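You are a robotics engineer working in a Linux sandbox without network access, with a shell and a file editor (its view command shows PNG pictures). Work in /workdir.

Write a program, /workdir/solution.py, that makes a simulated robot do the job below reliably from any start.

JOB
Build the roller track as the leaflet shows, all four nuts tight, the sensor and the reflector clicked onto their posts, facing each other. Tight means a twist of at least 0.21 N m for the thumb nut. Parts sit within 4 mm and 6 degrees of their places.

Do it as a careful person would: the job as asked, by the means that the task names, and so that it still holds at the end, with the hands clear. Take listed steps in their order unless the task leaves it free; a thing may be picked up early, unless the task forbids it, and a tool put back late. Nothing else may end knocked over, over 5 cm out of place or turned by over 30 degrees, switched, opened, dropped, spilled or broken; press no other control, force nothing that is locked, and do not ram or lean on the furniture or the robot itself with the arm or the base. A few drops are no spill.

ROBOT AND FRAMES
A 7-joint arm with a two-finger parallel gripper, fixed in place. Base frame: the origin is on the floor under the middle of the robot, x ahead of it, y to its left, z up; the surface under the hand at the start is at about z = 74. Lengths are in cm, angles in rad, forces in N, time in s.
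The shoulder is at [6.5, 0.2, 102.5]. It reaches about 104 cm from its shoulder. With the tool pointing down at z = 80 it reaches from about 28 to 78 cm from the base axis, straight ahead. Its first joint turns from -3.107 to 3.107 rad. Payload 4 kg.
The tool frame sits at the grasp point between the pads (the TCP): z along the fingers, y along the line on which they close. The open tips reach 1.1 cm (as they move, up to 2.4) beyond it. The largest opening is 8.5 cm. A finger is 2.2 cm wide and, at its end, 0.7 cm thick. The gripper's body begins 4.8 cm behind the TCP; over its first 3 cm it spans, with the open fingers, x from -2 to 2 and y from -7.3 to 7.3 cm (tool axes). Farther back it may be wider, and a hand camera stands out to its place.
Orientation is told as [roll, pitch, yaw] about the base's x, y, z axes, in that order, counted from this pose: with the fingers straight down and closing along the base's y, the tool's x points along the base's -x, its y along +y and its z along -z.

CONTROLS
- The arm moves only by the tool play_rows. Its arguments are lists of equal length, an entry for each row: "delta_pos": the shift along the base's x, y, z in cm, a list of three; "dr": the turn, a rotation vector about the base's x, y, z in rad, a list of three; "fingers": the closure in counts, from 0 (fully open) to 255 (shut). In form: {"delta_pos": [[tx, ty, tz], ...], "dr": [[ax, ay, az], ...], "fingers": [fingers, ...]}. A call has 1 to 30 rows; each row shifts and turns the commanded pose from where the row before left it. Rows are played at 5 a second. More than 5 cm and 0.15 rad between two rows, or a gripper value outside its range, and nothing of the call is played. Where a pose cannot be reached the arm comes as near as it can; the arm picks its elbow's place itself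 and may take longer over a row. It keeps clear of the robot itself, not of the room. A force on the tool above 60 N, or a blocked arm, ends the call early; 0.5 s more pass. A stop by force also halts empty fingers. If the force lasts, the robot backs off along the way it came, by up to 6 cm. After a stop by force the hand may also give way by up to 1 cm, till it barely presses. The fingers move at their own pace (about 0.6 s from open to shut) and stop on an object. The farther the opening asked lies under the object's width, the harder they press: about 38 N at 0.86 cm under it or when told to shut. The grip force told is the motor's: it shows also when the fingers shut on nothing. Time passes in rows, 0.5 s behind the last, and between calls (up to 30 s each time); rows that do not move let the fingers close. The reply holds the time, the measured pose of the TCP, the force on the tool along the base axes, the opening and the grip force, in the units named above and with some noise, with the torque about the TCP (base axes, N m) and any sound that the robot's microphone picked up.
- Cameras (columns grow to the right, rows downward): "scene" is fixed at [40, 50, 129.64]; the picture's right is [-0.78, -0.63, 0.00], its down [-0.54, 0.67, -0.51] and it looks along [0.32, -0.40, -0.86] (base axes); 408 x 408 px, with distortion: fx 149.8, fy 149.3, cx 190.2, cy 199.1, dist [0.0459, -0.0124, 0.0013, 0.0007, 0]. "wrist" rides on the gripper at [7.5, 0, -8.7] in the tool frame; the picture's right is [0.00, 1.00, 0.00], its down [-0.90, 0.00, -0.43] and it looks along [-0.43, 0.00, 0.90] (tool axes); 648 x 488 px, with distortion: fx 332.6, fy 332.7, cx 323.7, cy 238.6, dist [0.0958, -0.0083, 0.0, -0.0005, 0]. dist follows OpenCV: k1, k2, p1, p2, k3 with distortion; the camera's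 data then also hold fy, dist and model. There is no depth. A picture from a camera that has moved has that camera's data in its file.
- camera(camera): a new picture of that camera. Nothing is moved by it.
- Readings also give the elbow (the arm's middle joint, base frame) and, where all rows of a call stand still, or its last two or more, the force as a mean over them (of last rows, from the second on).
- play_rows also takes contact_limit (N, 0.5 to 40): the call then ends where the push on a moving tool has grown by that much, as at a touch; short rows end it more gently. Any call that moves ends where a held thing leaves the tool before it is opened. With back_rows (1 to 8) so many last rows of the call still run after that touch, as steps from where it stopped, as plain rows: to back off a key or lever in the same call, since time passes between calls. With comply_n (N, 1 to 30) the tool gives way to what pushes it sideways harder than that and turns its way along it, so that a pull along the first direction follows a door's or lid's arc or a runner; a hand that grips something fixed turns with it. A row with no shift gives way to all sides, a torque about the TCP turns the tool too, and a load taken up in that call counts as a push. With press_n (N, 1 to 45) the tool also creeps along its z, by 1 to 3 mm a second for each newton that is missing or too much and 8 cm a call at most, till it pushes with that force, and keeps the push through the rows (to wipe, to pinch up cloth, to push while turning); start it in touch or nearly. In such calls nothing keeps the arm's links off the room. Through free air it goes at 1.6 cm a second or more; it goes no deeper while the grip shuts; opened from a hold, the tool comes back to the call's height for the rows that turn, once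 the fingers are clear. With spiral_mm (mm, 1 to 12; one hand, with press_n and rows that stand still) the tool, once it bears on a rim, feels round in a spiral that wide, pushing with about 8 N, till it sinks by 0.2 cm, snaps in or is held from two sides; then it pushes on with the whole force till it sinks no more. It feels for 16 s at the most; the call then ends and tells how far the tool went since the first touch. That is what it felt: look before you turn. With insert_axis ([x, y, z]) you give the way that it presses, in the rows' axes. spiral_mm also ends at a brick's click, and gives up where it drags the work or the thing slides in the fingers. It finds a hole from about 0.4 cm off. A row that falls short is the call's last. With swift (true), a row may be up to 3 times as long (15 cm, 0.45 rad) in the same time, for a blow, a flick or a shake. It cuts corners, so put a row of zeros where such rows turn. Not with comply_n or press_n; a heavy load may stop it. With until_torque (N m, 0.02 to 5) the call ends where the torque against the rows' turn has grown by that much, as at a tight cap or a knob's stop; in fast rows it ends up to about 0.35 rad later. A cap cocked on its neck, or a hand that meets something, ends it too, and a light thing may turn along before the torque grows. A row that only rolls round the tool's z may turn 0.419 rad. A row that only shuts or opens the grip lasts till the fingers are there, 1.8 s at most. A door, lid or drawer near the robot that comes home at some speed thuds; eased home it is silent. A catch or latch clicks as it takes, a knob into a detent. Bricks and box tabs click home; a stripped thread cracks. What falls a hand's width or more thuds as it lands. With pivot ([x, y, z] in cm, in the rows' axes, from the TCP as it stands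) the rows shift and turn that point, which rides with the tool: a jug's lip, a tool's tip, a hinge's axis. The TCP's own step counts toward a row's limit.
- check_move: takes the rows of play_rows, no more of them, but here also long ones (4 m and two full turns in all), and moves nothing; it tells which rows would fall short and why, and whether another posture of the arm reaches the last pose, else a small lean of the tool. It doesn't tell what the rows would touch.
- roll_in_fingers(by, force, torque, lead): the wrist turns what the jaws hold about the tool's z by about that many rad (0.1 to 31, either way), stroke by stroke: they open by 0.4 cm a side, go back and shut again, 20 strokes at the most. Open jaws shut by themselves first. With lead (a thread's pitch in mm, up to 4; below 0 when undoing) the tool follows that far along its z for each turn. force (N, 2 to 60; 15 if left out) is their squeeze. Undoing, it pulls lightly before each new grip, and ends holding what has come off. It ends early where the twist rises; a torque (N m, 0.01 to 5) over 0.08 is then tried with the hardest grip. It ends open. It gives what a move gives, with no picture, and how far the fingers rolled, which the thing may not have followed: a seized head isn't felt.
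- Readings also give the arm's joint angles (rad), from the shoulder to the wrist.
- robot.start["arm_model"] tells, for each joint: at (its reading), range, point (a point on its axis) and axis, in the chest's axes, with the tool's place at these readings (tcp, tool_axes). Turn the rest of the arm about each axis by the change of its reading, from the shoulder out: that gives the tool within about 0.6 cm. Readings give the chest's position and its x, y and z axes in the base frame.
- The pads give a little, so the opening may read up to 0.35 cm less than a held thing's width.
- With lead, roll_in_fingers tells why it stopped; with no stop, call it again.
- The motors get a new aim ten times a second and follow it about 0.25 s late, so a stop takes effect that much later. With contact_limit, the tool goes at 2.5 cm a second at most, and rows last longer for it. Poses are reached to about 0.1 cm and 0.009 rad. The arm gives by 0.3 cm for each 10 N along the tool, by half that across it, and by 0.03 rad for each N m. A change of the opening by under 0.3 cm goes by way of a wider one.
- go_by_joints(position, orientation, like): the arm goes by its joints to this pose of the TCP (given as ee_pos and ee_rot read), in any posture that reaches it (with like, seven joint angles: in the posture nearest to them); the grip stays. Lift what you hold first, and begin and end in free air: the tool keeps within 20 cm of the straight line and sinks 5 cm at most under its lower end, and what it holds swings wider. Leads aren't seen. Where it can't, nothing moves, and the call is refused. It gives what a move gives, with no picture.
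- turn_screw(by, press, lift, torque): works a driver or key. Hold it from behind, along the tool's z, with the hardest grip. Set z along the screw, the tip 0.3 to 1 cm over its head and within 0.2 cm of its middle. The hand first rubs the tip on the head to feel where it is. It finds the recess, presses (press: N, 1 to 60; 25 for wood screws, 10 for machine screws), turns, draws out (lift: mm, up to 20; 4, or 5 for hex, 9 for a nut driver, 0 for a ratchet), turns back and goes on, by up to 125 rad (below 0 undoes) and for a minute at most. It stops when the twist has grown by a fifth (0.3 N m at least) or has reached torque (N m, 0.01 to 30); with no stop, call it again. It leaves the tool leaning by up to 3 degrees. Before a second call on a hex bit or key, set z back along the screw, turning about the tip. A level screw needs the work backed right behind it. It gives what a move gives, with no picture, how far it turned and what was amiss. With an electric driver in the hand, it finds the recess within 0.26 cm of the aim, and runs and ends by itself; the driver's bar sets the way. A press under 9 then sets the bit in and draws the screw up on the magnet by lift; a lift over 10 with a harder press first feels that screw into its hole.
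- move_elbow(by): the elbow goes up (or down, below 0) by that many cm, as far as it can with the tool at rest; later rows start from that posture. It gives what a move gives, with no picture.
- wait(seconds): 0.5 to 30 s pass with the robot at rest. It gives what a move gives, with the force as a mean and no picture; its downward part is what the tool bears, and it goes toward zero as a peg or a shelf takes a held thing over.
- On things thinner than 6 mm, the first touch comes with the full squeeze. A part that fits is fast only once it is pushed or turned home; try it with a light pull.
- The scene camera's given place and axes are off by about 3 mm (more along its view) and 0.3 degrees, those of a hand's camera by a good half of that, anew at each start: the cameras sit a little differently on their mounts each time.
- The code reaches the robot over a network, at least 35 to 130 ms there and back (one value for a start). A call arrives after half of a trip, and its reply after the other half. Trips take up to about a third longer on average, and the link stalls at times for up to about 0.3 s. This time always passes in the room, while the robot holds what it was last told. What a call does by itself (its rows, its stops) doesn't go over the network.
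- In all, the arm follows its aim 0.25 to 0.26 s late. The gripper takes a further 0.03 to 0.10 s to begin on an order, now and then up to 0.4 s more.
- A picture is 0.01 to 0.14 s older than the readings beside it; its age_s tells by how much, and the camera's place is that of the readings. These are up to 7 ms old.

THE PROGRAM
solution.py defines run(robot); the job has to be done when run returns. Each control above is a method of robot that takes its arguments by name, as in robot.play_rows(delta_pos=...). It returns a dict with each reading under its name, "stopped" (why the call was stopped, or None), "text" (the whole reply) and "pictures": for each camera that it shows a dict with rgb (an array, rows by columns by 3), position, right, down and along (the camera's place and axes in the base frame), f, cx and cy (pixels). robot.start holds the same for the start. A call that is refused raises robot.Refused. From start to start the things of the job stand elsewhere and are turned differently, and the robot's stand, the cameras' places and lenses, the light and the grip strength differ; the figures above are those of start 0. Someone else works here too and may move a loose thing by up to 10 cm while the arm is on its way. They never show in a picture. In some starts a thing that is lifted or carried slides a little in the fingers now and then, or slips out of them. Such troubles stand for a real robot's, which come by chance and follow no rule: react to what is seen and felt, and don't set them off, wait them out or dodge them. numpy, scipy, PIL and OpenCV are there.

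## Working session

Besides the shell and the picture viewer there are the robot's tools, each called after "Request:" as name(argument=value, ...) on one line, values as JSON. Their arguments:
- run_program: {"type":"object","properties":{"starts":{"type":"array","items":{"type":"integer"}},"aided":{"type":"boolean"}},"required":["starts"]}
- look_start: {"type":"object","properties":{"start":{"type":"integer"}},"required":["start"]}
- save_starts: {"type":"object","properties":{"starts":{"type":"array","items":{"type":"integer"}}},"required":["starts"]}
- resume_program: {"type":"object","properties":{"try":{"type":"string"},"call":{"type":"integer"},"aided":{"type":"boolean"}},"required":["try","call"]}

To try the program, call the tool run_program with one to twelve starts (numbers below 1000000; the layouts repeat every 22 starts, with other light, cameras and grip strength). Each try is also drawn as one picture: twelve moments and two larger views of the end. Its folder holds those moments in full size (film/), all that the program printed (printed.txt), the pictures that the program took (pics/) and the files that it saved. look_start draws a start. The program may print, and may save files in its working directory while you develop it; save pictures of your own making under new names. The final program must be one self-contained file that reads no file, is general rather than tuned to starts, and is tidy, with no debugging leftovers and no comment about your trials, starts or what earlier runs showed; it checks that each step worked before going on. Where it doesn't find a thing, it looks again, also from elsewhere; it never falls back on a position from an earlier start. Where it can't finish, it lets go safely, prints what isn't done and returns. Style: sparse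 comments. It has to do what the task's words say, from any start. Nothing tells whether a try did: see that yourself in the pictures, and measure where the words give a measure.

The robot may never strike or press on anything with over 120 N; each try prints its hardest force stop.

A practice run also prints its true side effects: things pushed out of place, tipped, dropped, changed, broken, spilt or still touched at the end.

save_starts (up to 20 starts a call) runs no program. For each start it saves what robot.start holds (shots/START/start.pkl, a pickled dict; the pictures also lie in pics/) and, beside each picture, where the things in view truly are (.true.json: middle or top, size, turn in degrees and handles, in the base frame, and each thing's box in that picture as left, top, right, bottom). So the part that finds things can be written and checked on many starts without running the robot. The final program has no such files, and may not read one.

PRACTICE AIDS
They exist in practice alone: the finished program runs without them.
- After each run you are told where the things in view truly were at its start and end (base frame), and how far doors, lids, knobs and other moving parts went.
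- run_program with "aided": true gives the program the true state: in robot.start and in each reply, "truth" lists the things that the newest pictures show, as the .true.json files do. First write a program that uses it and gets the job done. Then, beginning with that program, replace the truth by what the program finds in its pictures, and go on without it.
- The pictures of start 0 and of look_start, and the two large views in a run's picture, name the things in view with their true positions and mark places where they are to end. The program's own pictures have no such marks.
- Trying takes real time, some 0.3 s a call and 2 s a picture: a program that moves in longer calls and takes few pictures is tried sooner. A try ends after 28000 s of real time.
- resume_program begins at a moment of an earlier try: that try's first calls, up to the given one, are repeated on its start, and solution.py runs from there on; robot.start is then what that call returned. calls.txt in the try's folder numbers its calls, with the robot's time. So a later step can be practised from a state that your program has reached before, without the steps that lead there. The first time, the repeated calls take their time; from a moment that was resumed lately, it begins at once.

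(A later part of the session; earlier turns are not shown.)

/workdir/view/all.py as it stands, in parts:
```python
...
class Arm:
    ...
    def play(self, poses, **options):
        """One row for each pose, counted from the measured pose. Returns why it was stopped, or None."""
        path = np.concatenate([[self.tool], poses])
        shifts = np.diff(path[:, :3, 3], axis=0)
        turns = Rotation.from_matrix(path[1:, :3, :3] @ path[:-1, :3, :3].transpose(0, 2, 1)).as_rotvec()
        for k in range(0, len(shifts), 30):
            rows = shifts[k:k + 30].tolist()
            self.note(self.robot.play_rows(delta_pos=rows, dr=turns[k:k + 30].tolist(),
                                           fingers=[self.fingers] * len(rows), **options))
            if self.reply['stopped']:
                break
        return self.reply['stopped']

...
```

```bash
cd /workdir; n=$(grep -n "======== reflector" runs/019_start65/log.txt | cut -d: -f1); m=$(grep -n "======== sensor" runs/019_start65/log.txt | cut -d: -f1); sed -n "$((n+1)),${m}p" runs/019_start65/log.txt | sed -E 's/play_rows //; s/; the commanded pose is now the measured one//' | cut -c1-330 | grep -v "  pic"; grep "pic " runs/019_start65/log.txt | grep gauge | tail -4 | cut -c1-60
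```

```text
 1508.5    .382 [-5.66, 39.52, -7.15, 30]  [42.51, 61.11, 90.09] F [0.4, -0.1, -0.4] Mz 0.03 w 8.53 j3/7 -0.529 2.484  
 1509.7    .383 [0.0, 0.0, 0.0, 3]  [42.46, 61.16, 90.09] F [0.0, 0.3, 0.4] Mz 0.0 w 8.53 j3/7 -0.529 2.48  
 1509.7 > inspect light sensor q0.64 [43.33, 62.19, 76.1] yaw 116 err [-0.07, 0.04, -0.0] yaw 116.0 tilt 0
 1512.5    .385 [0.83, 1.01, -8.71, 7]  [43.19, 62.16, 81.38] F [0.3, 0.3, 0.3] Mz -0.03 w 4.51 j3/7 -0.517 2.463  
 1512.5   fit pick light sensor pic [78] q 0.62 [43.38, 62.2, 76.1] moved [-0.01, -0.06, 0.0] [0.0, 0.0, 0.001] err [-0.01, 0.06, -0.0] yaw 116.0 tilt 0
 1513.7    .387 [0.16, 0.02, -0.0, 1]  [43.41, 62.18, 81.29] F [-0.1, 0.0, -0.4] Mz 0.0 w 4.51 j3/7 -0.517 2.477  
 1516.2    .388 [-0.06, 0.0, -2.83, 10] {'contact_limit': 4.0} [43.35, 62.17, 78.47] F [0.3, -0.6, 0.4] Mz 0.03 w 4.51 j3/7 -0.513 2.459  
 1517.2    .389 [0.0, 0.0, 0.0, 1]  [43.35, 62.15, 78.55] F [-0.3, 0.5, -0.8] Mz -0.02 w 3.01 j3/7 -0.513 2.459  
 1518.3    .390 [0.0, 0.0, 3.0, 3]  [43.4, 62.17, 81.55] F [0.7, -0.4, -0.6] Mz 0.0 w 3.01 j3/7 -0.511 2.478  
 1518.3 > pick cost 1.6 opening 4.5 hold [0.02, -0.0, 2.45] [72.49, 78.46, -0.02, -0.03, 2.57]
 1525.0    .391 [14.36, -22.26, 6.28, 30]  [57.67, 39.87, 87.86] F [-0.6, 0.2, 0.4] Mz 0.01 w 3.01 j3/7 -0.295 0.949  
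 1531.2    .392 [14.85, -18.43, 0.32, 28]  [72.46, 21.45, 88.04] F [0.2, -0.5, -0.2] Mz 0.0 w 3.01 j3/7 -0.009 -0.309  
 1531.2   fit gauge light sensor pic [79] q 0.69 [72.23, 21.53, 85.46] moved [0.02, -0.09, -0.17] [0.031, 0.002, -0.001] err [-0.24, 0.03, -0.14] yaw -90.0 tilt 1
 1531.2   fit align frame pic [79] q 0.37 [60.19, 22.19, 74.0] moved [0.04, -0.2, 0.0] [0.0, 0.0, -0.0] err [-0.21, 0.09, 0.0] yaw -90.0 tilt 0
 1532.4    .394 [0.24, 0.1, -1.08, 1]  [72.77, 21.5, 87.03] F [-0.5, -1.2, -1.1] Mz 0.0 w 3.01 j3/7 -0.005 -0.312  
 1533.2    .395 [-0.07, 0.05, -0.07, 1]  [72.6, 21.59, 86.97] F [-0.2, -0.2, 0.0] Mz 0.01 w 3.01 j3/7 -0.005 -0.314  
 1533.9    .396 [0.06, -0.03, -0.01, 1]  [72.69, 21.51, 86.98] F [0.6, 0.0, -0.2] Mz -0.02 w 3.01 j3/7 -0.003 -0.312  
 1535.4    .397 [0.01, 0.04, -1.32, 7] {'contact_limit': 4} [72.77, 21.63, 86.58] F [0.6, 0.2, 0.7] Mz -0.03 w 3.01 j3/7 0.009 -0.316 stopped in row 5: TOUCH 
 1539.5    .398 [0.0, 0.0, 0.0, 1] {'press_n': 20, 'spiral_mm': 3, 'insert_axis': [0, 0, -1]} [73.35, 20.06, 86.28] F [5.1, -20.0, 1.5] Mz 0.06 w 3.01 j3/7 0.031 -0.314  {'out of reach, approached as far as the arm can': 'row 1 (row 1: joint 4 at its end (1 is at the shoulder); short by 0.0 cm and 0.0 rad)', 'the tool went since
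 1539.5 > click_on False gap 0.92 
 1541.3    .399 [-1.63, 1.16, 1.88, 6]  [71.22, 23.27, 88.01] F [1.0, 0.2, -1.0] Mz 0.01 w 3.01 j3/7 -0.016 -0.314  
 1542.7    .400 [-5.1, -1.68, 15.0, 4]  [66.1, 21.52, 103.0] F [-0.3, 0.2, -0.4] Mz -0.01 w 3.01 j3/7 -0.021 -0.326  
 1546.4    .401 go_by_joi   [54.93, 17.51, 112.0] F [-0.7, 0.3, -0.3] Mz 0.05 w 3.01 j3/7 -0.003 0.003  
 1550.1    .402 [16.79, 3.71, -23.84, 15]  [71.78, 21.24, 88.3] F [-0.9, 0.0, -0.6] Mz 0.0 w 3.01 j3/7 0.077 -0.295  
 1550.1   fit gauge light sensor pic [80] q 0.72 [71.38, 21.32, 85.61] moved [0.01, -0.23, -0.25] [0.029, -0.004, -0.002] err [-0.29, 0.12, -0.19] yaw -90.0 tilt 2
 1550.1   fit align frame pic [80] q 0.36 [60.21, 22.35, 74.0] moved [-0.12, -0.18, 0.0] [0.0, 0.0, 0.006] err [-0.19, 0.05, 0.0] yaw -90.0 tilt 0
 1551.4    .404 [1.04, 0.54, -1.36, 1]  [72.19, 21.51, 87.49] F [-0.1, -0.8, -0.3] Mz 0.01 w 3.01 j3/7 0.093 -0.305  {'out of reach, approached as far as the arm can': 'row 1 (row 1: joint 4 at its end (1 is at the shoulder); short by 1.0 cm and 0.017 rad)'}
 1552.2    .405 [0.63, 0.27, -0.55, 1]  [72.21, 21.54, 87.35] F [0.2, -0.9, -0.8] Mz 0.0 w 3.01 j3/7 0.093 -0.307  {'out of reach, approached as far as the arm can': 'row 1 (row 1: joint 4 at its end (1 is at the shoulder); short by 0.7 cm and 0.017 rad)'}
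 1552.9    .406 [0.37, 0.14, -0.25, 1]  [72.2, 21.52, 87.25] F [0.1, -0.2, -0.2] Mz -0.03 w 3.01 j3/7 0.093 -0.307  {'out of reach, approached as far as the arm can': 'row 1 (row 1: joint 4 at its end (1 is at the shoulder); short by 0.4 cm and 0.017 rad)'}
 1555.8    .407 [0.31, 0.13, -0.16, 1]  [72.33, 21.57, 87.06] F [0.1, -0.3, -0.3] Mz -0.01 w 3.01 j3/7 0.03 -0.304  
 1556.6    .408 [0.24, 0.11, -0.06, 1]  [72.33, 21.57, 87.07] F [0.3, 0.5, -0.8] Mz 0.02 w 3.01 j3/7 0.031 -0.304  {'out of reach, approached as far as the arm can': 'row 1 (row 1: joint 4 at its end (1 is at the shoulder); short by 0.5 cm and 0.017 rad)'}
 1557.6    .409 [0.2, 0.08, -0.05, 1]  [72.34, 21.58, 86.94] F [-0.1, -0.9, -0.9] Mz 0.01 w 3.01 j3/7 0.031 -0.304  
 1558.3    .410 [0.19, 0.08, -0.0, 1]  [72.34, 21.58, 86.95] F [0.4, 0.9, -0.1] Mz -0.02 w 3.01 j3/7 0.031 -0.304  {'out of reach, approached as far as the arm can': 'row 1 (row 1: joint 4 at its end (1 is at the shoulder); short by 0.4 cm and 0.017 rad)'}
 1559.2    .411 [0.19, 0.08, -0.0, 1]  [72.38, 21.61, 86.97] F [0.8, -0.1, 0.7] Mz 0.0 w 3.01 j3/7 0.031 -0.305  
 1561.0    .412 [0.44, 0.17, -1.33, 8] {'contact_limit': 4} [72.41, 21.65, 86.61] F [0.4, -0.4, 0.4] Mz -0.01 w 3.01 j3/7 0.056 -0.304 stopped in row 6: TOUCH 
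 1568.3    .413 [0.0, 0.0, 0.0, 1] {'press_n': 20, 'spiral_mm': 3, 'insert_axis': [0, 0, -1]} [73.14, 20.15, 85.98] F [4.6, -21.6, 2.2] Mz 0.04 w 3.01 j3/7 0.077 -0.307  {'out of reach, approached as far as the arm can': 'row 1 (row 1: joint 4 at its end (1 is at the shoulder); short by 0.0 cm and 0.0 rad)', 'the tool went since
 1568.3 > click_on False gap 0.64 
 1570.2    .414 [-2.19, 0.81, 2.16, 6]  [70.61, 22.87, 88.21] F [-0.6, 0.3, 0.2] Mz 0.02 w 3.01 j3/7 0.038 -0.3  
 1571.6    .415 [-5.52, -1.75, 15.0, 4]  [65.07, 21.1, 103.27] F [0.5, 0.2, -1.5] Mz 0.0 w 3.01 j3/7 0.03 -0.309  
 1575.2    .416 go_by_joi   [54.93, 17.51, 111.98] F [-0.7, 0.8, -0.5] Mz -0.03 w 3.01 j3/7 -0.023 0.002  
 1578.8    .417 [16.02, 3.45, -23.84, 15]  [70.99, 20.93, 88.23] F [0.0, -0.1, -0.8] Mz 0.01 w 3.01 j3/7 0.059 -0.291  
 1578.8   fit gauge light sensor pic [81] q 0.67 [70.36, 20.99, 85.42] moved [0.0, -0.36, -0.43] [0.009, -0.001, -0.0] err [-0.41, 0.09, -0.38] yaw -90.0 tilt 4
 1578.8   fit align frame pic [81] q 0.21 [60.31, 22.2, 74.0] moved [0.02, -0.08, 0.0] [0.0, 0.0, 0.001] err [-0.09, -0.1, 0.0] yaw -90.0 tilt 0
 1580.1    .419 [2.39, 0.65, -0.87, 2]  [71.71, 21.13, 87.85] F [1.0, 0.1, -0.5] Mz -0.01 w 3.01 j3/7 0.063 -0.304  {'out of reach, approached as far as the arm can': 'row 1 (row 1: joint 4 at its end (1 is at the shoulder); short by 0.4 cm and 0.0 rad)'}
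 1581.0    .420 [1.67, 0.45, -0.49, 1]  [71.78, 21.2, 87.78] F [-0.3, 1.1, -0.6] Mz 0.01 w 3.01 j3/7 0.063 -0.305  {'out of reach, approached as far as the arm can': 'row 1 (row 1: joint 4 at its end (1 is at the shoulder); short by 1.7 cm and 0.017 rad)'}
 1581.8    .421 [0.96, 0.23, -0.25, 1]  [71.94, 21.2, 87.65] F [-0.2, 0.4, -0.3] Mz -0.03 w 3.01 j3/7 0.063 -0.304  {'out of reach, approached as far as the arm can': 'row 1 (row 1: joint 4 at its end (1 is at the shoulder); short by 0.9 cm and 0.017 rad)'}
 1582.6    .422 [0.72, 0.19, -0.14, 1]  [71.95, 21.2, 87.7] F [-0.6, -0.3, 0.2] Mz 0.04 w 3.01 j3/7 0.063 -0.304  {'out of reach, approached as far as the arm can': 'row 1 (row 1: joint 4 at its end (1 is at the shoulder); short by 0.7 cm and 0.0 rad)'}
 1583.3    .423 [0.71, 0.19, -0.17, 1]  [72.06, 21.22, 87.54] F [-0.1, 1.0, -0.2] Mz -0.02 w 3.01 j3/7 0.063 -0.304  {'out of reach, approached as far as the arm can': 'row 1 (row 1: joint 4 at its end (1 is at the shoulder); short by 0.7 cm and 0.017 rad)'}
 1584.1    .424 [0.53, 0.14, -0.07, 1]  [72.16, 21.26, 87.54] F [0.3, -0.2, -0.3] Mz -0.01 w 3.01 j3/7 0.065 -0.304  {'out of reach, approached as far as the arm can': 'row 1 (row 1: joint 4 at its end (1 is at the shoulder); short by 0.5 cm and 0.0 rad)'}
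 1584.9    .425 [0.49, 0.13, -0.07, 1]  [72.2, 21.17, 87.38] F [0.1, -0.2, 0.0] Mz 0.02 w 3.01 j3/7 0.065 -0.304  {'out of reach, approached as far as the arm can': 'row 1 (row 1: joint 4 at its end (1 is at the shoulder); short by 0.5 cm and 0.017 rad)'}
 1585.7    .426 [0.47, 0.16, -0.01, 1]  [72.2, 21.26, 87.45] F [0.3, -0.1, 0.1] Mz 0.02 w 3.01 j3/7 0.065 -0.304  {'out of reach, approached as far as the arm can': 'row 1 (row 1: joint 4 at its end (1 is at the shoulder); short by 0.5 cm and 0.017 rad)'}
 1587.8    .427 [1.18, 0.32, -1.39, 10] {'contact_limit': 4} [72.42, 21.31, 86.95] F [1.2, -0.4, -0.9] Mz 0.01 w 3.01 j3/7 0.166 -0.3  {'out of reach, approached as far as the arm can': 'row 4 (row 4: joint 4 at its end (1 is at the shoulder); short by 0.3 cm and 0.017 rad)'}
 1596.3    .428 [0.0, 0.0, 0.0, 1] {'press_n': 20, 'spiral_mm': 3, 'insert_axis': [0, 0, -1]} [72.97, 20.21, 85.45] F [-1.2, -0.8, 0.6] Mz -0.01 w 3.01 j3/7 0.199 -0.272 stopped in row 1: it sank and bears again, or is held from two sides {'out of reach, approached as far as the arm can': 'row 1 (row 1: joint 4 at its end (1 is 
 1596.3 > click_on False gap -0.34 
 1598.2    .429 [-2.31, 0.54, 3.11, 6]  [70.78, 20.75, 88.56] F [0.5, -0.1, -0.3] Mz 0.02 w 3.01 j3/7 0.15 -0.274  
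 1598.2   fit gauge light sensor pic [82] q 0.72 [70.31, 20.85, 85.87] moved [0.01, 0.16, 0.16] [-0.037, -0.0, -0.0] err [-0.26, 0.05, -0.23] yaw -90.0 tilt 4
 1598.2   fit align frame pic [82] q 0.20 [60.34, 22.19, 74.0] moved [0.03, -0.05, 0.0] [0.0, 0.0, 0.001] err [-0.06, -0.11, 0.0] yaw -90.0 tilt 0
 1599.8    .431 [2.48, 0.84, -1.16, 2]  [72.4, 21.35, 87.56] F [-0.5, 0.8, -0.2] Mz 0.0 w 3.01 j3/7 0.159 -0.304  {'out of reach, approached as far as the arm can': 'row 2 (row 2: joint 4 at its end (1 is at the shoulder); short by 0.8 cm and 0.0 rad)'}
 1600.6    .432 [0.86, 0.24, -0.16, 1]  [72.61, 21.38, 87.5] F [0.7, -0.4, -1.7] Mz 0.0 w 3.01 j3/7 0.159 -0.305  {'out of reach, approached as far as the arm can': 'row 1 (row 1: joint 4 at its end (1 is at the shoulder); short by 0.7 cm and 0.0 rad)'}
 1601.6    .433 [0.39, 0.13, -0.06, 1]  [72.83, 21.47, 87.42] F [-0.1, 0.3, 0.6] Mz -0.02 w 3.01 j3/7 0.173 -0.304  
 1602.3    .434 [0.21, 0.06, -0.01, 1]  [72.82, 21.47, 87.41] F [0.2, 0.1, -0.5] Mz 0.01 w 3.01 j3/7 0.173 -0.304  {'out of reach, approached as far as the arm can': 'row 1 (row 1: joint 4 at its end (1 is at the shoulder); short by 0.4 cm and 0.017 rad)'}
 1603.3    .435 [0.22, 0.06, -0.01, 1]  [72.91, 21.44, 87.24] F [0.0, -0.1, -0.8] Mz 0.01 w 3.01 j3/7 0.173 -0.305  
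 1604.0    .436 [0.14, 0.06, 0.06, 1]  [72.91, 21.45, 87.33] F [-0.1, -0.3, -1.5] Mz -0.04 w 3.01 j3/7 0.173 -0.305  {'out of reach, approached as far as the arm can': 'row 1 (row 1: joint 4 at its end (1 is at the shoulder); short by 0.3 cm and 0.017 rad)'}
 1604.9    .437 [0.14, 0.06, 0.03, 1]  [72.91, 21.45, 87.32] F [0.2, 0.6, -0.5] Mz -0.05 w 3.01 j3/7 0.173 -0.305  
 1605.9    .438 [0.14, 0.06, 0.03, 1]  [72.91, 21.45, 87.32] F [0.0, -0.4, -0.4] Mz 0.01 w 3.01 j3/7 0.173 -0.305  
 1608.2    .439 [0.35, 0.14, -1.22, 7] {'contact_limit': 4} [73.05, 21.58, 86.57] F [0.2, 0.6, 0.3] Mz 0.02 w 3.01 j3/7 0.333 -0.304 stopped in row 7: TOUCH 
 1613.2    .440 [0.0, 0.0, 0.0, 1] {'press_n': 20, 'spiral_mm': 3, 'insert_axis': [0, 0, -1]} [72.97, 21.84, 85.28] F [0.3, 0.1, -0.1] Mz 0.0 w 3.01 j3/7 0.318 -0.29 stopped in row 1: it sank and bears again, or is held from two sides {'out of reach, approached as far as the arm can': 'row 1 (row 1: joint 4 at its end (1 is at t
 1613.2 > click_on True gap -0.52 snap
 1614.2    .441 [0.0, 0.0, 0.0, 1]  [72.96, 21.87, 85.29] F [0.0, -0.5, 0.8] Mz -0.01 w 3.77 j3/7 0.319 -0.29  
 1615.8    .442 [-1.52, -0.49, 4.0, 5]  [71.47, 21.43, 89.36] F [0.2, 0.3, -0.2] Mz -0.03 w 3.77 j3/7 0.326 -0.246  
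 1618.2    .443 [-2.42, -0.87, 7.99, 7]  [68.96, 20.48, 97.31] F [-0.8, -0.1, 0.2] Mz -0.02 w 8.52 j3/7 0.321 -0.243  
 1618.2   fit check_frame frame pic [83] q 0.16 [60.39, 22.23, 74.0] moved [-0.01, 0.0, 0.0] [0.0, 0.0, 0.0] err [-0.01, -0.07, 0.0] yaw -90.0 tilt 0
 1618.2   fit check_frame frame pic [83] q 0.22 [60.32, 22.4, 74.0] moved [-0.17, -0.06, 0.0] [0.0, 0.0, 0.012] err [-0.08, 0.1, 0.0] yaw -90.0 tilt 0
 1618.2   fit seen_at light sensor pic [83] q 0.69 [72.81, 21.84, 82.91] moved [-0.28, 0.03, 0.01] [-0.0, -0.002, 0.001] err [-0.06, 0.04, 0.01] yaw -90.0 tilt 0
 1618.2 > mount ======== sensor
 1531.2   fit gauge light sensor pic [79] q 0.69 [72.23, 21.
 1550.1   fit gauge light sensor pic [80] q 0.72 [71.38, 21.
 1578.8   fit gauge light sensor pic [81] q 0.67 [70.36, 20.
 1598.2   fit gauge light sensor pic [82] q 0.72 [70.31, 20.
```

```bash
cd /workdir; grep -E "^ *(397|398|399|412|413|428)\b" runs/019_start65/calls.txt | cut -c1-600; grep -E "\.(398|413|428|440) " runs/019_start65/log.txt | cut -c150-700; grep -c "out of reach" runs/019*/log.txt runs/017*/log.txt | tr '\n' ' '; cd tools;  OMP_NUM_THREADS=1 python runlib.py 019_start65 "[79,80,81,82]" 0.8 4
```

```text
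397 1535.4 s play_rows
398 1539.5 s play_rows
399 1541.3 s play_rows
412 1561.0 s play_rows
413 1568.3 s play_rows
428 1596.3 s play_rows

0.06 w 3.01 j3/7 0.031 -0.314  {'out of reach, approached as far as the arm can': 'row 1 (row 1: joint 4 at its end (1 is at the shoulder); short by 0.0 cm and 0.0 rad)', 'the tool went since the first touch': [0.64, -1.54, -0.26]}
0.04 w 3.01 j3/7 0.077 -0.307  {'out of reach, approached as far as the arm can': 'row 1 (row 1: joint 4 at its end (1 is at the shoulder); short by 0.0 cm and 0.0 rad)', 'the tool went since the first touch': [0.71, -1.52, -0.61]}
-0.01 w 3.01 j3/7 0.199 -0.272 stopped in row 1: it sank and bears again, or is held from two sides; the commanded pose is now the measured one {'out of reach, approached as far as the arm can': 'row 1 (row 1: joint 4 at its end (1 is at the shoulder); short by 0.0 cm and 0.0 rad)', 'the tool went since the first touch': [0.52, -1.1, -1.15]}
.0 w 3.01 j3/7 0.318 -0.29 stopped in row 1: it sank and bears again, or is held from two sides; the commanded pose is now the measured one {'out of reach, approached as far as the arm can': 'row 1 (row 1: joint 4 at its end (1 is at the shoulder); short by 0.0 cm and 0.0 rad)', 'the tool went since the first touch': [-0.07, 0.26, -1.28], 'heard': 'snap'}
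runs/019_start11/log.txt:0 runs/019_start13/log.txt:0 runs/019_start18/log.txt:0 runs/019_start20/log.txt:0 runs/019_start45/log.txt:1 runs/019_start47/log.txt:0 runs/019_start49/log.txt:1 runs/019_start50/log.txt:0 runs/019_start52/log.txt:0 runs/019_start53/log.txt:0 runs/019_start63/log.txt:0 runs/019_start65/log.txt:22 runs/017_start0/log.txt:0 runs/017_start10/log.txt:0 runs/017_start11/log.txt:0 runs/017_start12/log.txt:0 runs/017_start13/log.txt:0 runs/017_start14/log.txt:0 runs/017_start15/log.txt:1 runs/017_start16/log.txt:0 runs/017_start17/log.txt:1 runs/017_start2/log.txt:1 runs/017_start4/log.txt:0 runs/017_start7/log.txt:1 
```

View /workdir/view/v.png

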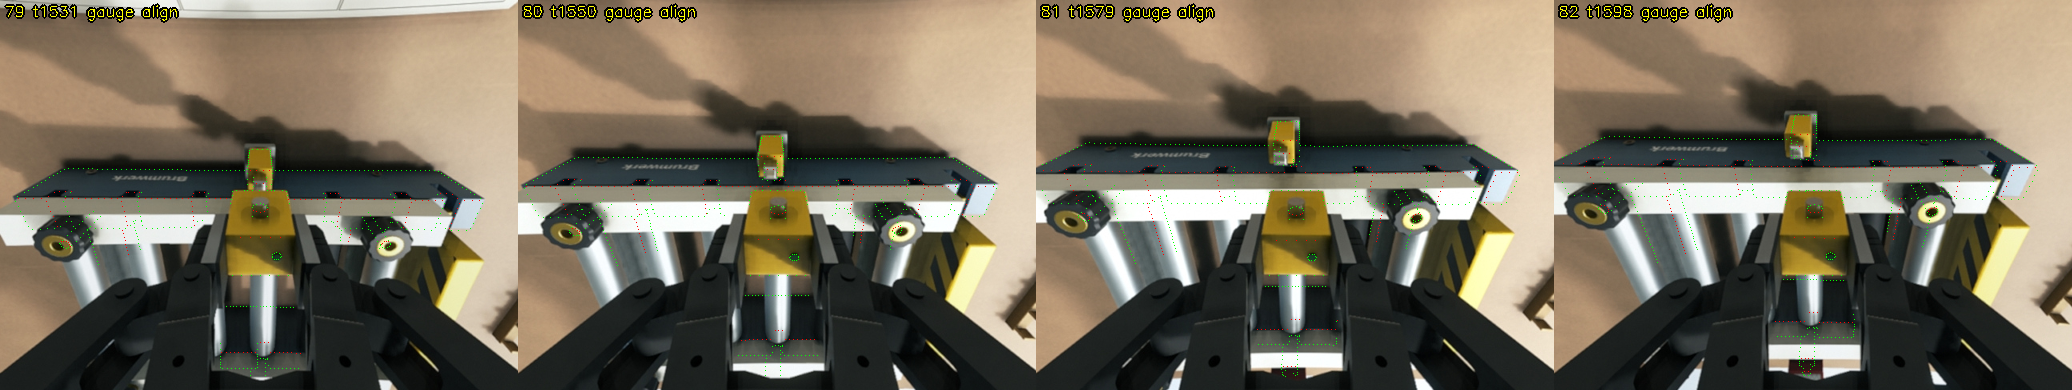

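```bash
cd /workdir && wc -l src/*.py && cat src/a_geometry.py src/b_parts.py
```

```text
  171 src/a_geometry.py
   84 src/b_parts.py
  334 src/c_vision.py
  170 src/d_arm.py
  166 src/e_planner.py
  303 src/f_bench.py
  154 src/g_job.py
 1382 total
"""Builds the roller track of the leaflet. Lengths in cm, angles in rad; poses are 4x4 matrices."""
import contextlib
import functools
import itertools
from collections import namedtuple

import cv2
import numpy as np
from numpy import pi
from numpy.linalg import inv, norm
from scipy.spatial import ConvexHull, KDTree
from scipy.spatial.transform import Rotation

PALE, DARK, BLUE, YELLOW, RED, GREEN, BENCH = range(7)
X, Y, Z = np.eye(3)


# ---------------------------------------------------------------- geometry

def shift(x=0, y=0, z=0):
    pose = np.eye(4)
    pose[:3, 3] = x, y, z
    return pose


def turn(x=0, y=0, z=0):
    pose = np.eye(4)
    pose[:3, :3] = cv2.Rodrigues(np.array([x, y, z], float))[0]
    return pose


def nudge(step):
    return shift(*step[:3]) @ turn(*step[3:])


def apply(pose, points):
    return points @ pose[:3, :3].T + pose[:3, 3]


def rotation_vector(pose):
    return Rotation.from_matrix(pose[:3, :3]).as_rotvec()


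def heading(vector):
    return np.arctan2(vector[1], vector[0])


def wrap(angle):
    return (angle + pi) % (2 * pi) - pi


def ramp(value, low, high):
    return np.clip((value - low) / (high - low), 0, 1)


def leans(pose):
    return abs(pose[2, 0]) > 0.03


def both_ways(*values):
    return (0, *values, *(-value for value in values))


class Solid:
    """A box, or a round rod if an axis is given. A mark is only drawn on a face."""

    def __init__(self, colour, centre, size, axis=None, mark=False):
        self.colour, self.mark, self.round = colour, mark, axis is not None
        self.centre, self.half = np.array(centre, float), np.array(size, float) / 2
        u, v, w = np.roll(np.eye(3), -1 - (axis if self.round else int(np.argmin(size))), axis=0)
        sides = 4 if not self.round else 24 if self.half @ u > 0.5 else 12
        angles = 2 * pi / sides * np.arange(sides)[:, None]
        normals = np.cos(angles) * u + np.sin(angles) * v
        ring = normals + np.roll(normals, 1, axis=0)
        ring = self.half * (ring / norm(ring[0]) * 1.005 if self.round else ring)
        low, high = self.centre + ring - self.half * w, self.centre + ring + self.half * w
        self.corners = np.vstack([low, high])
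        self.normals = np.vstack([normals, -w, w])
        self.levels = (self.corners @ self.normals.T).max(axis=0)
        self.edges = []
        for i in range(sides):
            j = (i + 1) % sides
            self.edges += [(low[i], low[j], normals[i], -w, False), (high[i], high[j], normals[i], w, False)]
            if not mark:
                self.edges.append((low[i], high[i], normals[i - 1], normals[i], self.round))

    def contains(self, points):
        return (points @ self.normals.T < self.levels).all(axis=1)


class Shape:
    """A rigid thing made of solids; the first one gives its main colour.

    rest: height of its origin on the bench; spread: how far off a rough pose may be;
    guesses: poses near a rough one that are easily mistaken for it; symmetry: how many turns leave it the same.
    """

    def __init__(self, name, solids, rest, spread=(0.6, 0.6, 0.03, 0, 0, 0.04), guesses=(shift(),), symmetry=2):
        self.name, self.solids, self.colour = name, solids, solids[0].colour
        self.rest, self.spread, self.guesses, self.symmetry = rest, spread, guesses, symmetry
        self.bulk = [solid for solid in solids if not solid.mark]
        self.corners = np.vstack([solid.corners for solid in self.bulk])
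        self.normals = np.vstack([solid.normals for solid in self.bulk])
        self.levels = np.concatenate([solid.levels for solid in self.bulk])
        self.first_face = np.cumsum([0] + [len(solid.levels) for solid in self.bulk[:-1]])
        rows = []
        for index, solid in enumerate(solids):
            for a, b, n1, n2, smooth in solid.edges:
                way = n1 if solid.mark else n1 + n2
                group = 4 * index + np.argmax([1.01 * way[0], -1.01 * way[0], way[1], -way[1]])
                count = max(1, int(norm(b - a) / 0.4))
                points = a + (b - a) * ((np.arange(count) + 0.5) / count)[:, None]
                for other in self.bulk:
                    if other is not solid and not solid.mark:
                        for side in (n1 + n2, n1 - n2, n2 - n1):
                            points = points[~other.contains(points + 0.02 * side)]
                traits = np.r_[(b - a) / norm(b - a), n1, n2, smooth, solid.mark, solid.colour, group]
                rows += [np.r_[point, traits] for point in points]
        self.edges = np.array(rows)

    def hides(self, points, eye):
        rays = (eye - points) @ self.normals.T + 1e-9
        reach = (self.levels - 0.03 - points @ self.normals.T) / rays
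        enter = np.maximum.reduceat(np.where(rays < 0, reach, 0), self.first_face, axis=1)
        leave = np.minimum.reduceat(np.where(rays > 0, reach, 1), self.first_face, axis=1)
        return (leave > np.maximum(enter, 0)).any(axis=1)

    def outline(self, eye):
        """Edge points seen from the eye: point, tangent, outward way, colour, whether on the silhouette, group."""
        points, tangent, n1, n2 = self.edges[:, :12].reshape(-1, 4, 3).transpose(1, 0, 2)
        smooth, mark = self.edges[:, 12:14].T > 0
        sight = eye - points
        sight /= norm(sight, axis=1)[:, None]
        c1, c2 = (sight * n1).sum(axis=1), (sight * n2).sum(axis=1)
        rim = (c1 > 0) != (c2 > 0)
        shown = np.where(mark, c2 > 0.2, rim | (~smooth & (np.minimum(c1, c2) > 0.15)))
        shown &= norm(np.cross(sight, tangent), axis=1) > 0.2
        shown[shown] = ~self.hides(points[shown], eye)
        outward = np.where(mark[:, None], n1, n1 + n2)
        colour, group = self.edges[:, 14:].T.astype(int)
        return [a[shown] for a in (points, tangent, outward, colour, rim | mark, group)]

    def guesses_at(self, pose, bench):
        return shift(*pose[:2, 3], bench + self.rest) @ turn(z=heading(pose[:, 0])) @ self.guesses

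    def leeway(self, pose):
        """The spread at this pose: a thing that leans has no known height."""
        return self.spread + leans(pose) * np.array([0, 0, 0.2, 0, 0.03, 0])

    def distance(self, points):
        """Roughly how far outside the shape each point lies."""
        return np.min([(abs(points - solid.centre) - solid.half).max(axis=-1) for solid in self.bulk], axis=0)


class Thing:
    def __init__(self, shape, pose, quality=1.0):
        self.shape, self.pose, self.quality = shape, pose, quality

    @property
    def place(self):
        return self.pose[:3, 3]

    def distance(self, points):
        return self.shape.distance(apply(inv(self.pose), points))


def merit(thing):
    """The quality of a fit, less what a leaning pose gains by its freedom alone."""
    return thing.quality - 0.06 * leans(thing.pose)


# ---------------------------------------------------------------- the kit

# Sizes are a little under true where edges are rounded.
# Frame axes: x towards the end stop, y towards the yellow post, z up from the bench.
SLOTS = -13.9 + 5.0 * np.arange(6)
BRAKE_SLOT = 4
STOP_SLOT = 14.4
STUDS = (-11.4, 8.6)
POST_X, POST_Y, POST_TOP = 0.6, 12.4, 6.78
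BAR_Y, BAR_TOP, STUD_TOP = 9.0, 5.35, 8.9


def frame_shape():
    solids = []
    cuts = np.r_[-16.4, np.add.outer(SLOTS, (-0.55, 0.55)).ravel(), STOP_SLOT - 0.5, STOP_SLOT + 0.5, 16.4]
    for side, colour in ((1, YELLOW), (-1, RED)):
        y = side * BAR_Y
        solids.append(Solid(BLUE, (0, y, 2.17), (32.8, 2.6, 4.34)))
        solids += [Solid(BLUE, ((a + b) / 2, y, BAR_TOP - 0.6), (b - a, 2.6, 1.2)) for a, b in cuts.reshape(-1, 2)]
        solids += [Solid(PALE, (x, y, 7), (0.58, 0.58, 3.7), 2) for x in STUDS]
        solids.append(Solid(colour, (POST_X, side * POST_Y, POST_TOP - 2.1), (1.6, 1.6, 4.2)))
        solids.append(Solid(PALE, (POST_X, side * POST_Y, 7.2), (0.8, 0.8, 1.2)))
        solids.append(Solid(PALE, (side * 12 - 1.4, 0, 1.07), (3, 15.6, 2.14)))
    return Shape('frame', solids, 0, guesses=[turn(z=yaw) @ shift(x) for yaw in (0, pi) for x in both_ways(2.5, 5, 7.5)])


def roller_shape(name, colour):
    solids = [Solid(colour, (0, 0, 0), (15, 2.5, 2.5), 0), Solid(PALE, (0, 0, 0), (18.2, 0.8, 0.8), 0)]
    guesses = [shift(z=-0.55)] + [shift(z=0.6) @ turn(y=lean) for lean in both_ways(0.12)]  # on the bench or the rack
    return Shape(name, solids, 1.8, (0.8, 0.5, 0.03, 0, 0, 0.04), guesses)


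FRAME = frame_shape()
STEEL = roller_shape('steel roller', PALE)
BRAKE = roller_shape('brake roller', DARK)
ROLLERS = (STEEL, BRAKE)
QUARTER_TURNS = [turn(z=k * pi / 2) for k in range(4)]
STOP = Shape('end stop', [Solid(YELLOW, (0, 0, 0), (14.94, 1.74, 5.44)),
                          Solid(YELLOW, (0, 0, -1.55), (18.4, 0.6, 2.4))], 2.75, (1.2, 0.7, 0.03, 0, 0, 0.04))
RAIL = Shape('guide rail', [Solid(PALE, (0, 0, 0), (29, 2.4, 2.2)),
                            Solid(DARK, (-10, 0, 0), (0.8, 0.8, 2.2), 2, mark=True),
                            Solid(DARK, (10, 0, 0), (0.8, 0.8, 2.2), 2, mark=True)], 1.1)
NUT = Shape('thumb nut', [Solid(DARK, (0, 0, 0.17), (2.68, 2.68, 1.1), 2),
                          Solid(DARK, (0, 0, -0.6), (1.8, 1.8, 0.55), 2),
                          Solid(YELLOW, (0, 0, 0.78), (1.6, 1.6, 0.18), 2),
                          Solid(DARK, (0, 0, 0), (0.65, 0.65, 1.74), 2, mark=True)],
            0.87, (0.5, 0.5, 0.03, 0, 0, 0), symmetry=24)
SENSOR = Shape('light sensor', [Solid(YELLOW, (0, 0, 0), (2.96, 2.15, 4.15)),
                                Solid(PALE, (0, 1.4, 0.9), (0.7, 0.8, 0.7), 1),
                                Solid(DARK, (0, -1.1, 0.6), (2.3, 0.02, 2.3), mark=True),
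                                Solid(GREEN, (0.7, 0.15, 2.12), (0.4, 0.4, 0.1), 2, mark=True)],
               2.1, (0.5, 0.5, 0.03, 0, 0, 0.25), QUARTER_TURNS, symmetry=1)
REFLECTOR = Shape('reflector', [Solid(RED, (0, 0, 0), (3.53, 1.73, 4.14)),
                                Solid(PALE, (0, 0.9, 0.5), (3.15, 0.02, 2.6), mark=True)],
                  2.1, (0.5, 0.5, 0.03, 0, 0, 0.25), QUARTER_TURNS, symmetry=1)
OPTICS = (SENSOR, REFLECTOR)
SMALL_PARTS = (NUT, *OPTICS)
LEAFLET = Shape('leaflet', [Solid(PALE, (0, 0.2, 14.85), (42, 0.4, 29.7))], 0.5, (2, 1, 1, 0, 0.04, 0.07))
STAND_STEPS = list(itertools.pairwise(np.r_[0, 0.5, 1, np.arange(1.5, 15.1, 1.5)]))
STAND = Shape('leaflet stand', [Solid(PALE, (0, 0, 0), (42, 19, 0.5))]
              + [Solid(DARK, (0, (a + b) / 2 - 9.5, 0.35 * a + 0.52 * b), (42, b - a, 0.7 * a + 1.04 * b))
                 for a, b in STAND_STEPS], 0.5)
RACK = Shape('roller rack', [Solid(YELLOW, (x, 0, 1.3), (1.4, 31.6, 2.6)) for x in (-5, 5)], 0)
RACK_SEATS = 5.5 * (np.arange(6) - 2.5)
SNAG = Shape('something felt', [Solid(DARK, (0, 0, 0), (1.4, 1.4, 0.2))], 0)
LEAFLET_LEAN = -pi / 6
GOOD_FIT, POOR_FIT, NO_FIT = 0.36, 0.22, 0.15
TIGHT, PITCH = 0.21, 1.0  # N m, mm
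RELEASE = 0.8

# pose: in frame axes; entry: how far over its place the part first meets the frame.
Place = namedtuple('Place', 'name shape pose entry')
ACROSS = turn(z=pi / 2)
PLACES = (
    [Place(f'roller {k + 1}', BRAKE if k == BRAKE_SLOT else STEEL, shift(x, 0, 4.75) @ ACROSS, 1.85)
     for k, x in enumerate(SLOTS)]
    + [Place('end stop', STOP, shift(STOP_SLOT, 0, 5.7) @ ACROSS, 2.4)]
    + [Place(f'rail {k + 1}', RAIL, shift(np.mean(STUDS), y, 6.45), 3.55) for k, y in enumerate((BAR_Y, -BAR_Y))]
    + [Place(f'nut {k + 1}', NUT, shift(x, y, 8.42), 1.35)
       for k, (y, x) in enumerate(itertools.product((BAR_Y, -BAR_Y), STUDS))]
    + [Place('reflector', REFLECTOR, shift(POST_X, -POST_Y, 8.9), 1.0),
       Place('sensor', SENSOR, shift(POST_X, POST_Y, 8.9), 1.0)])
```

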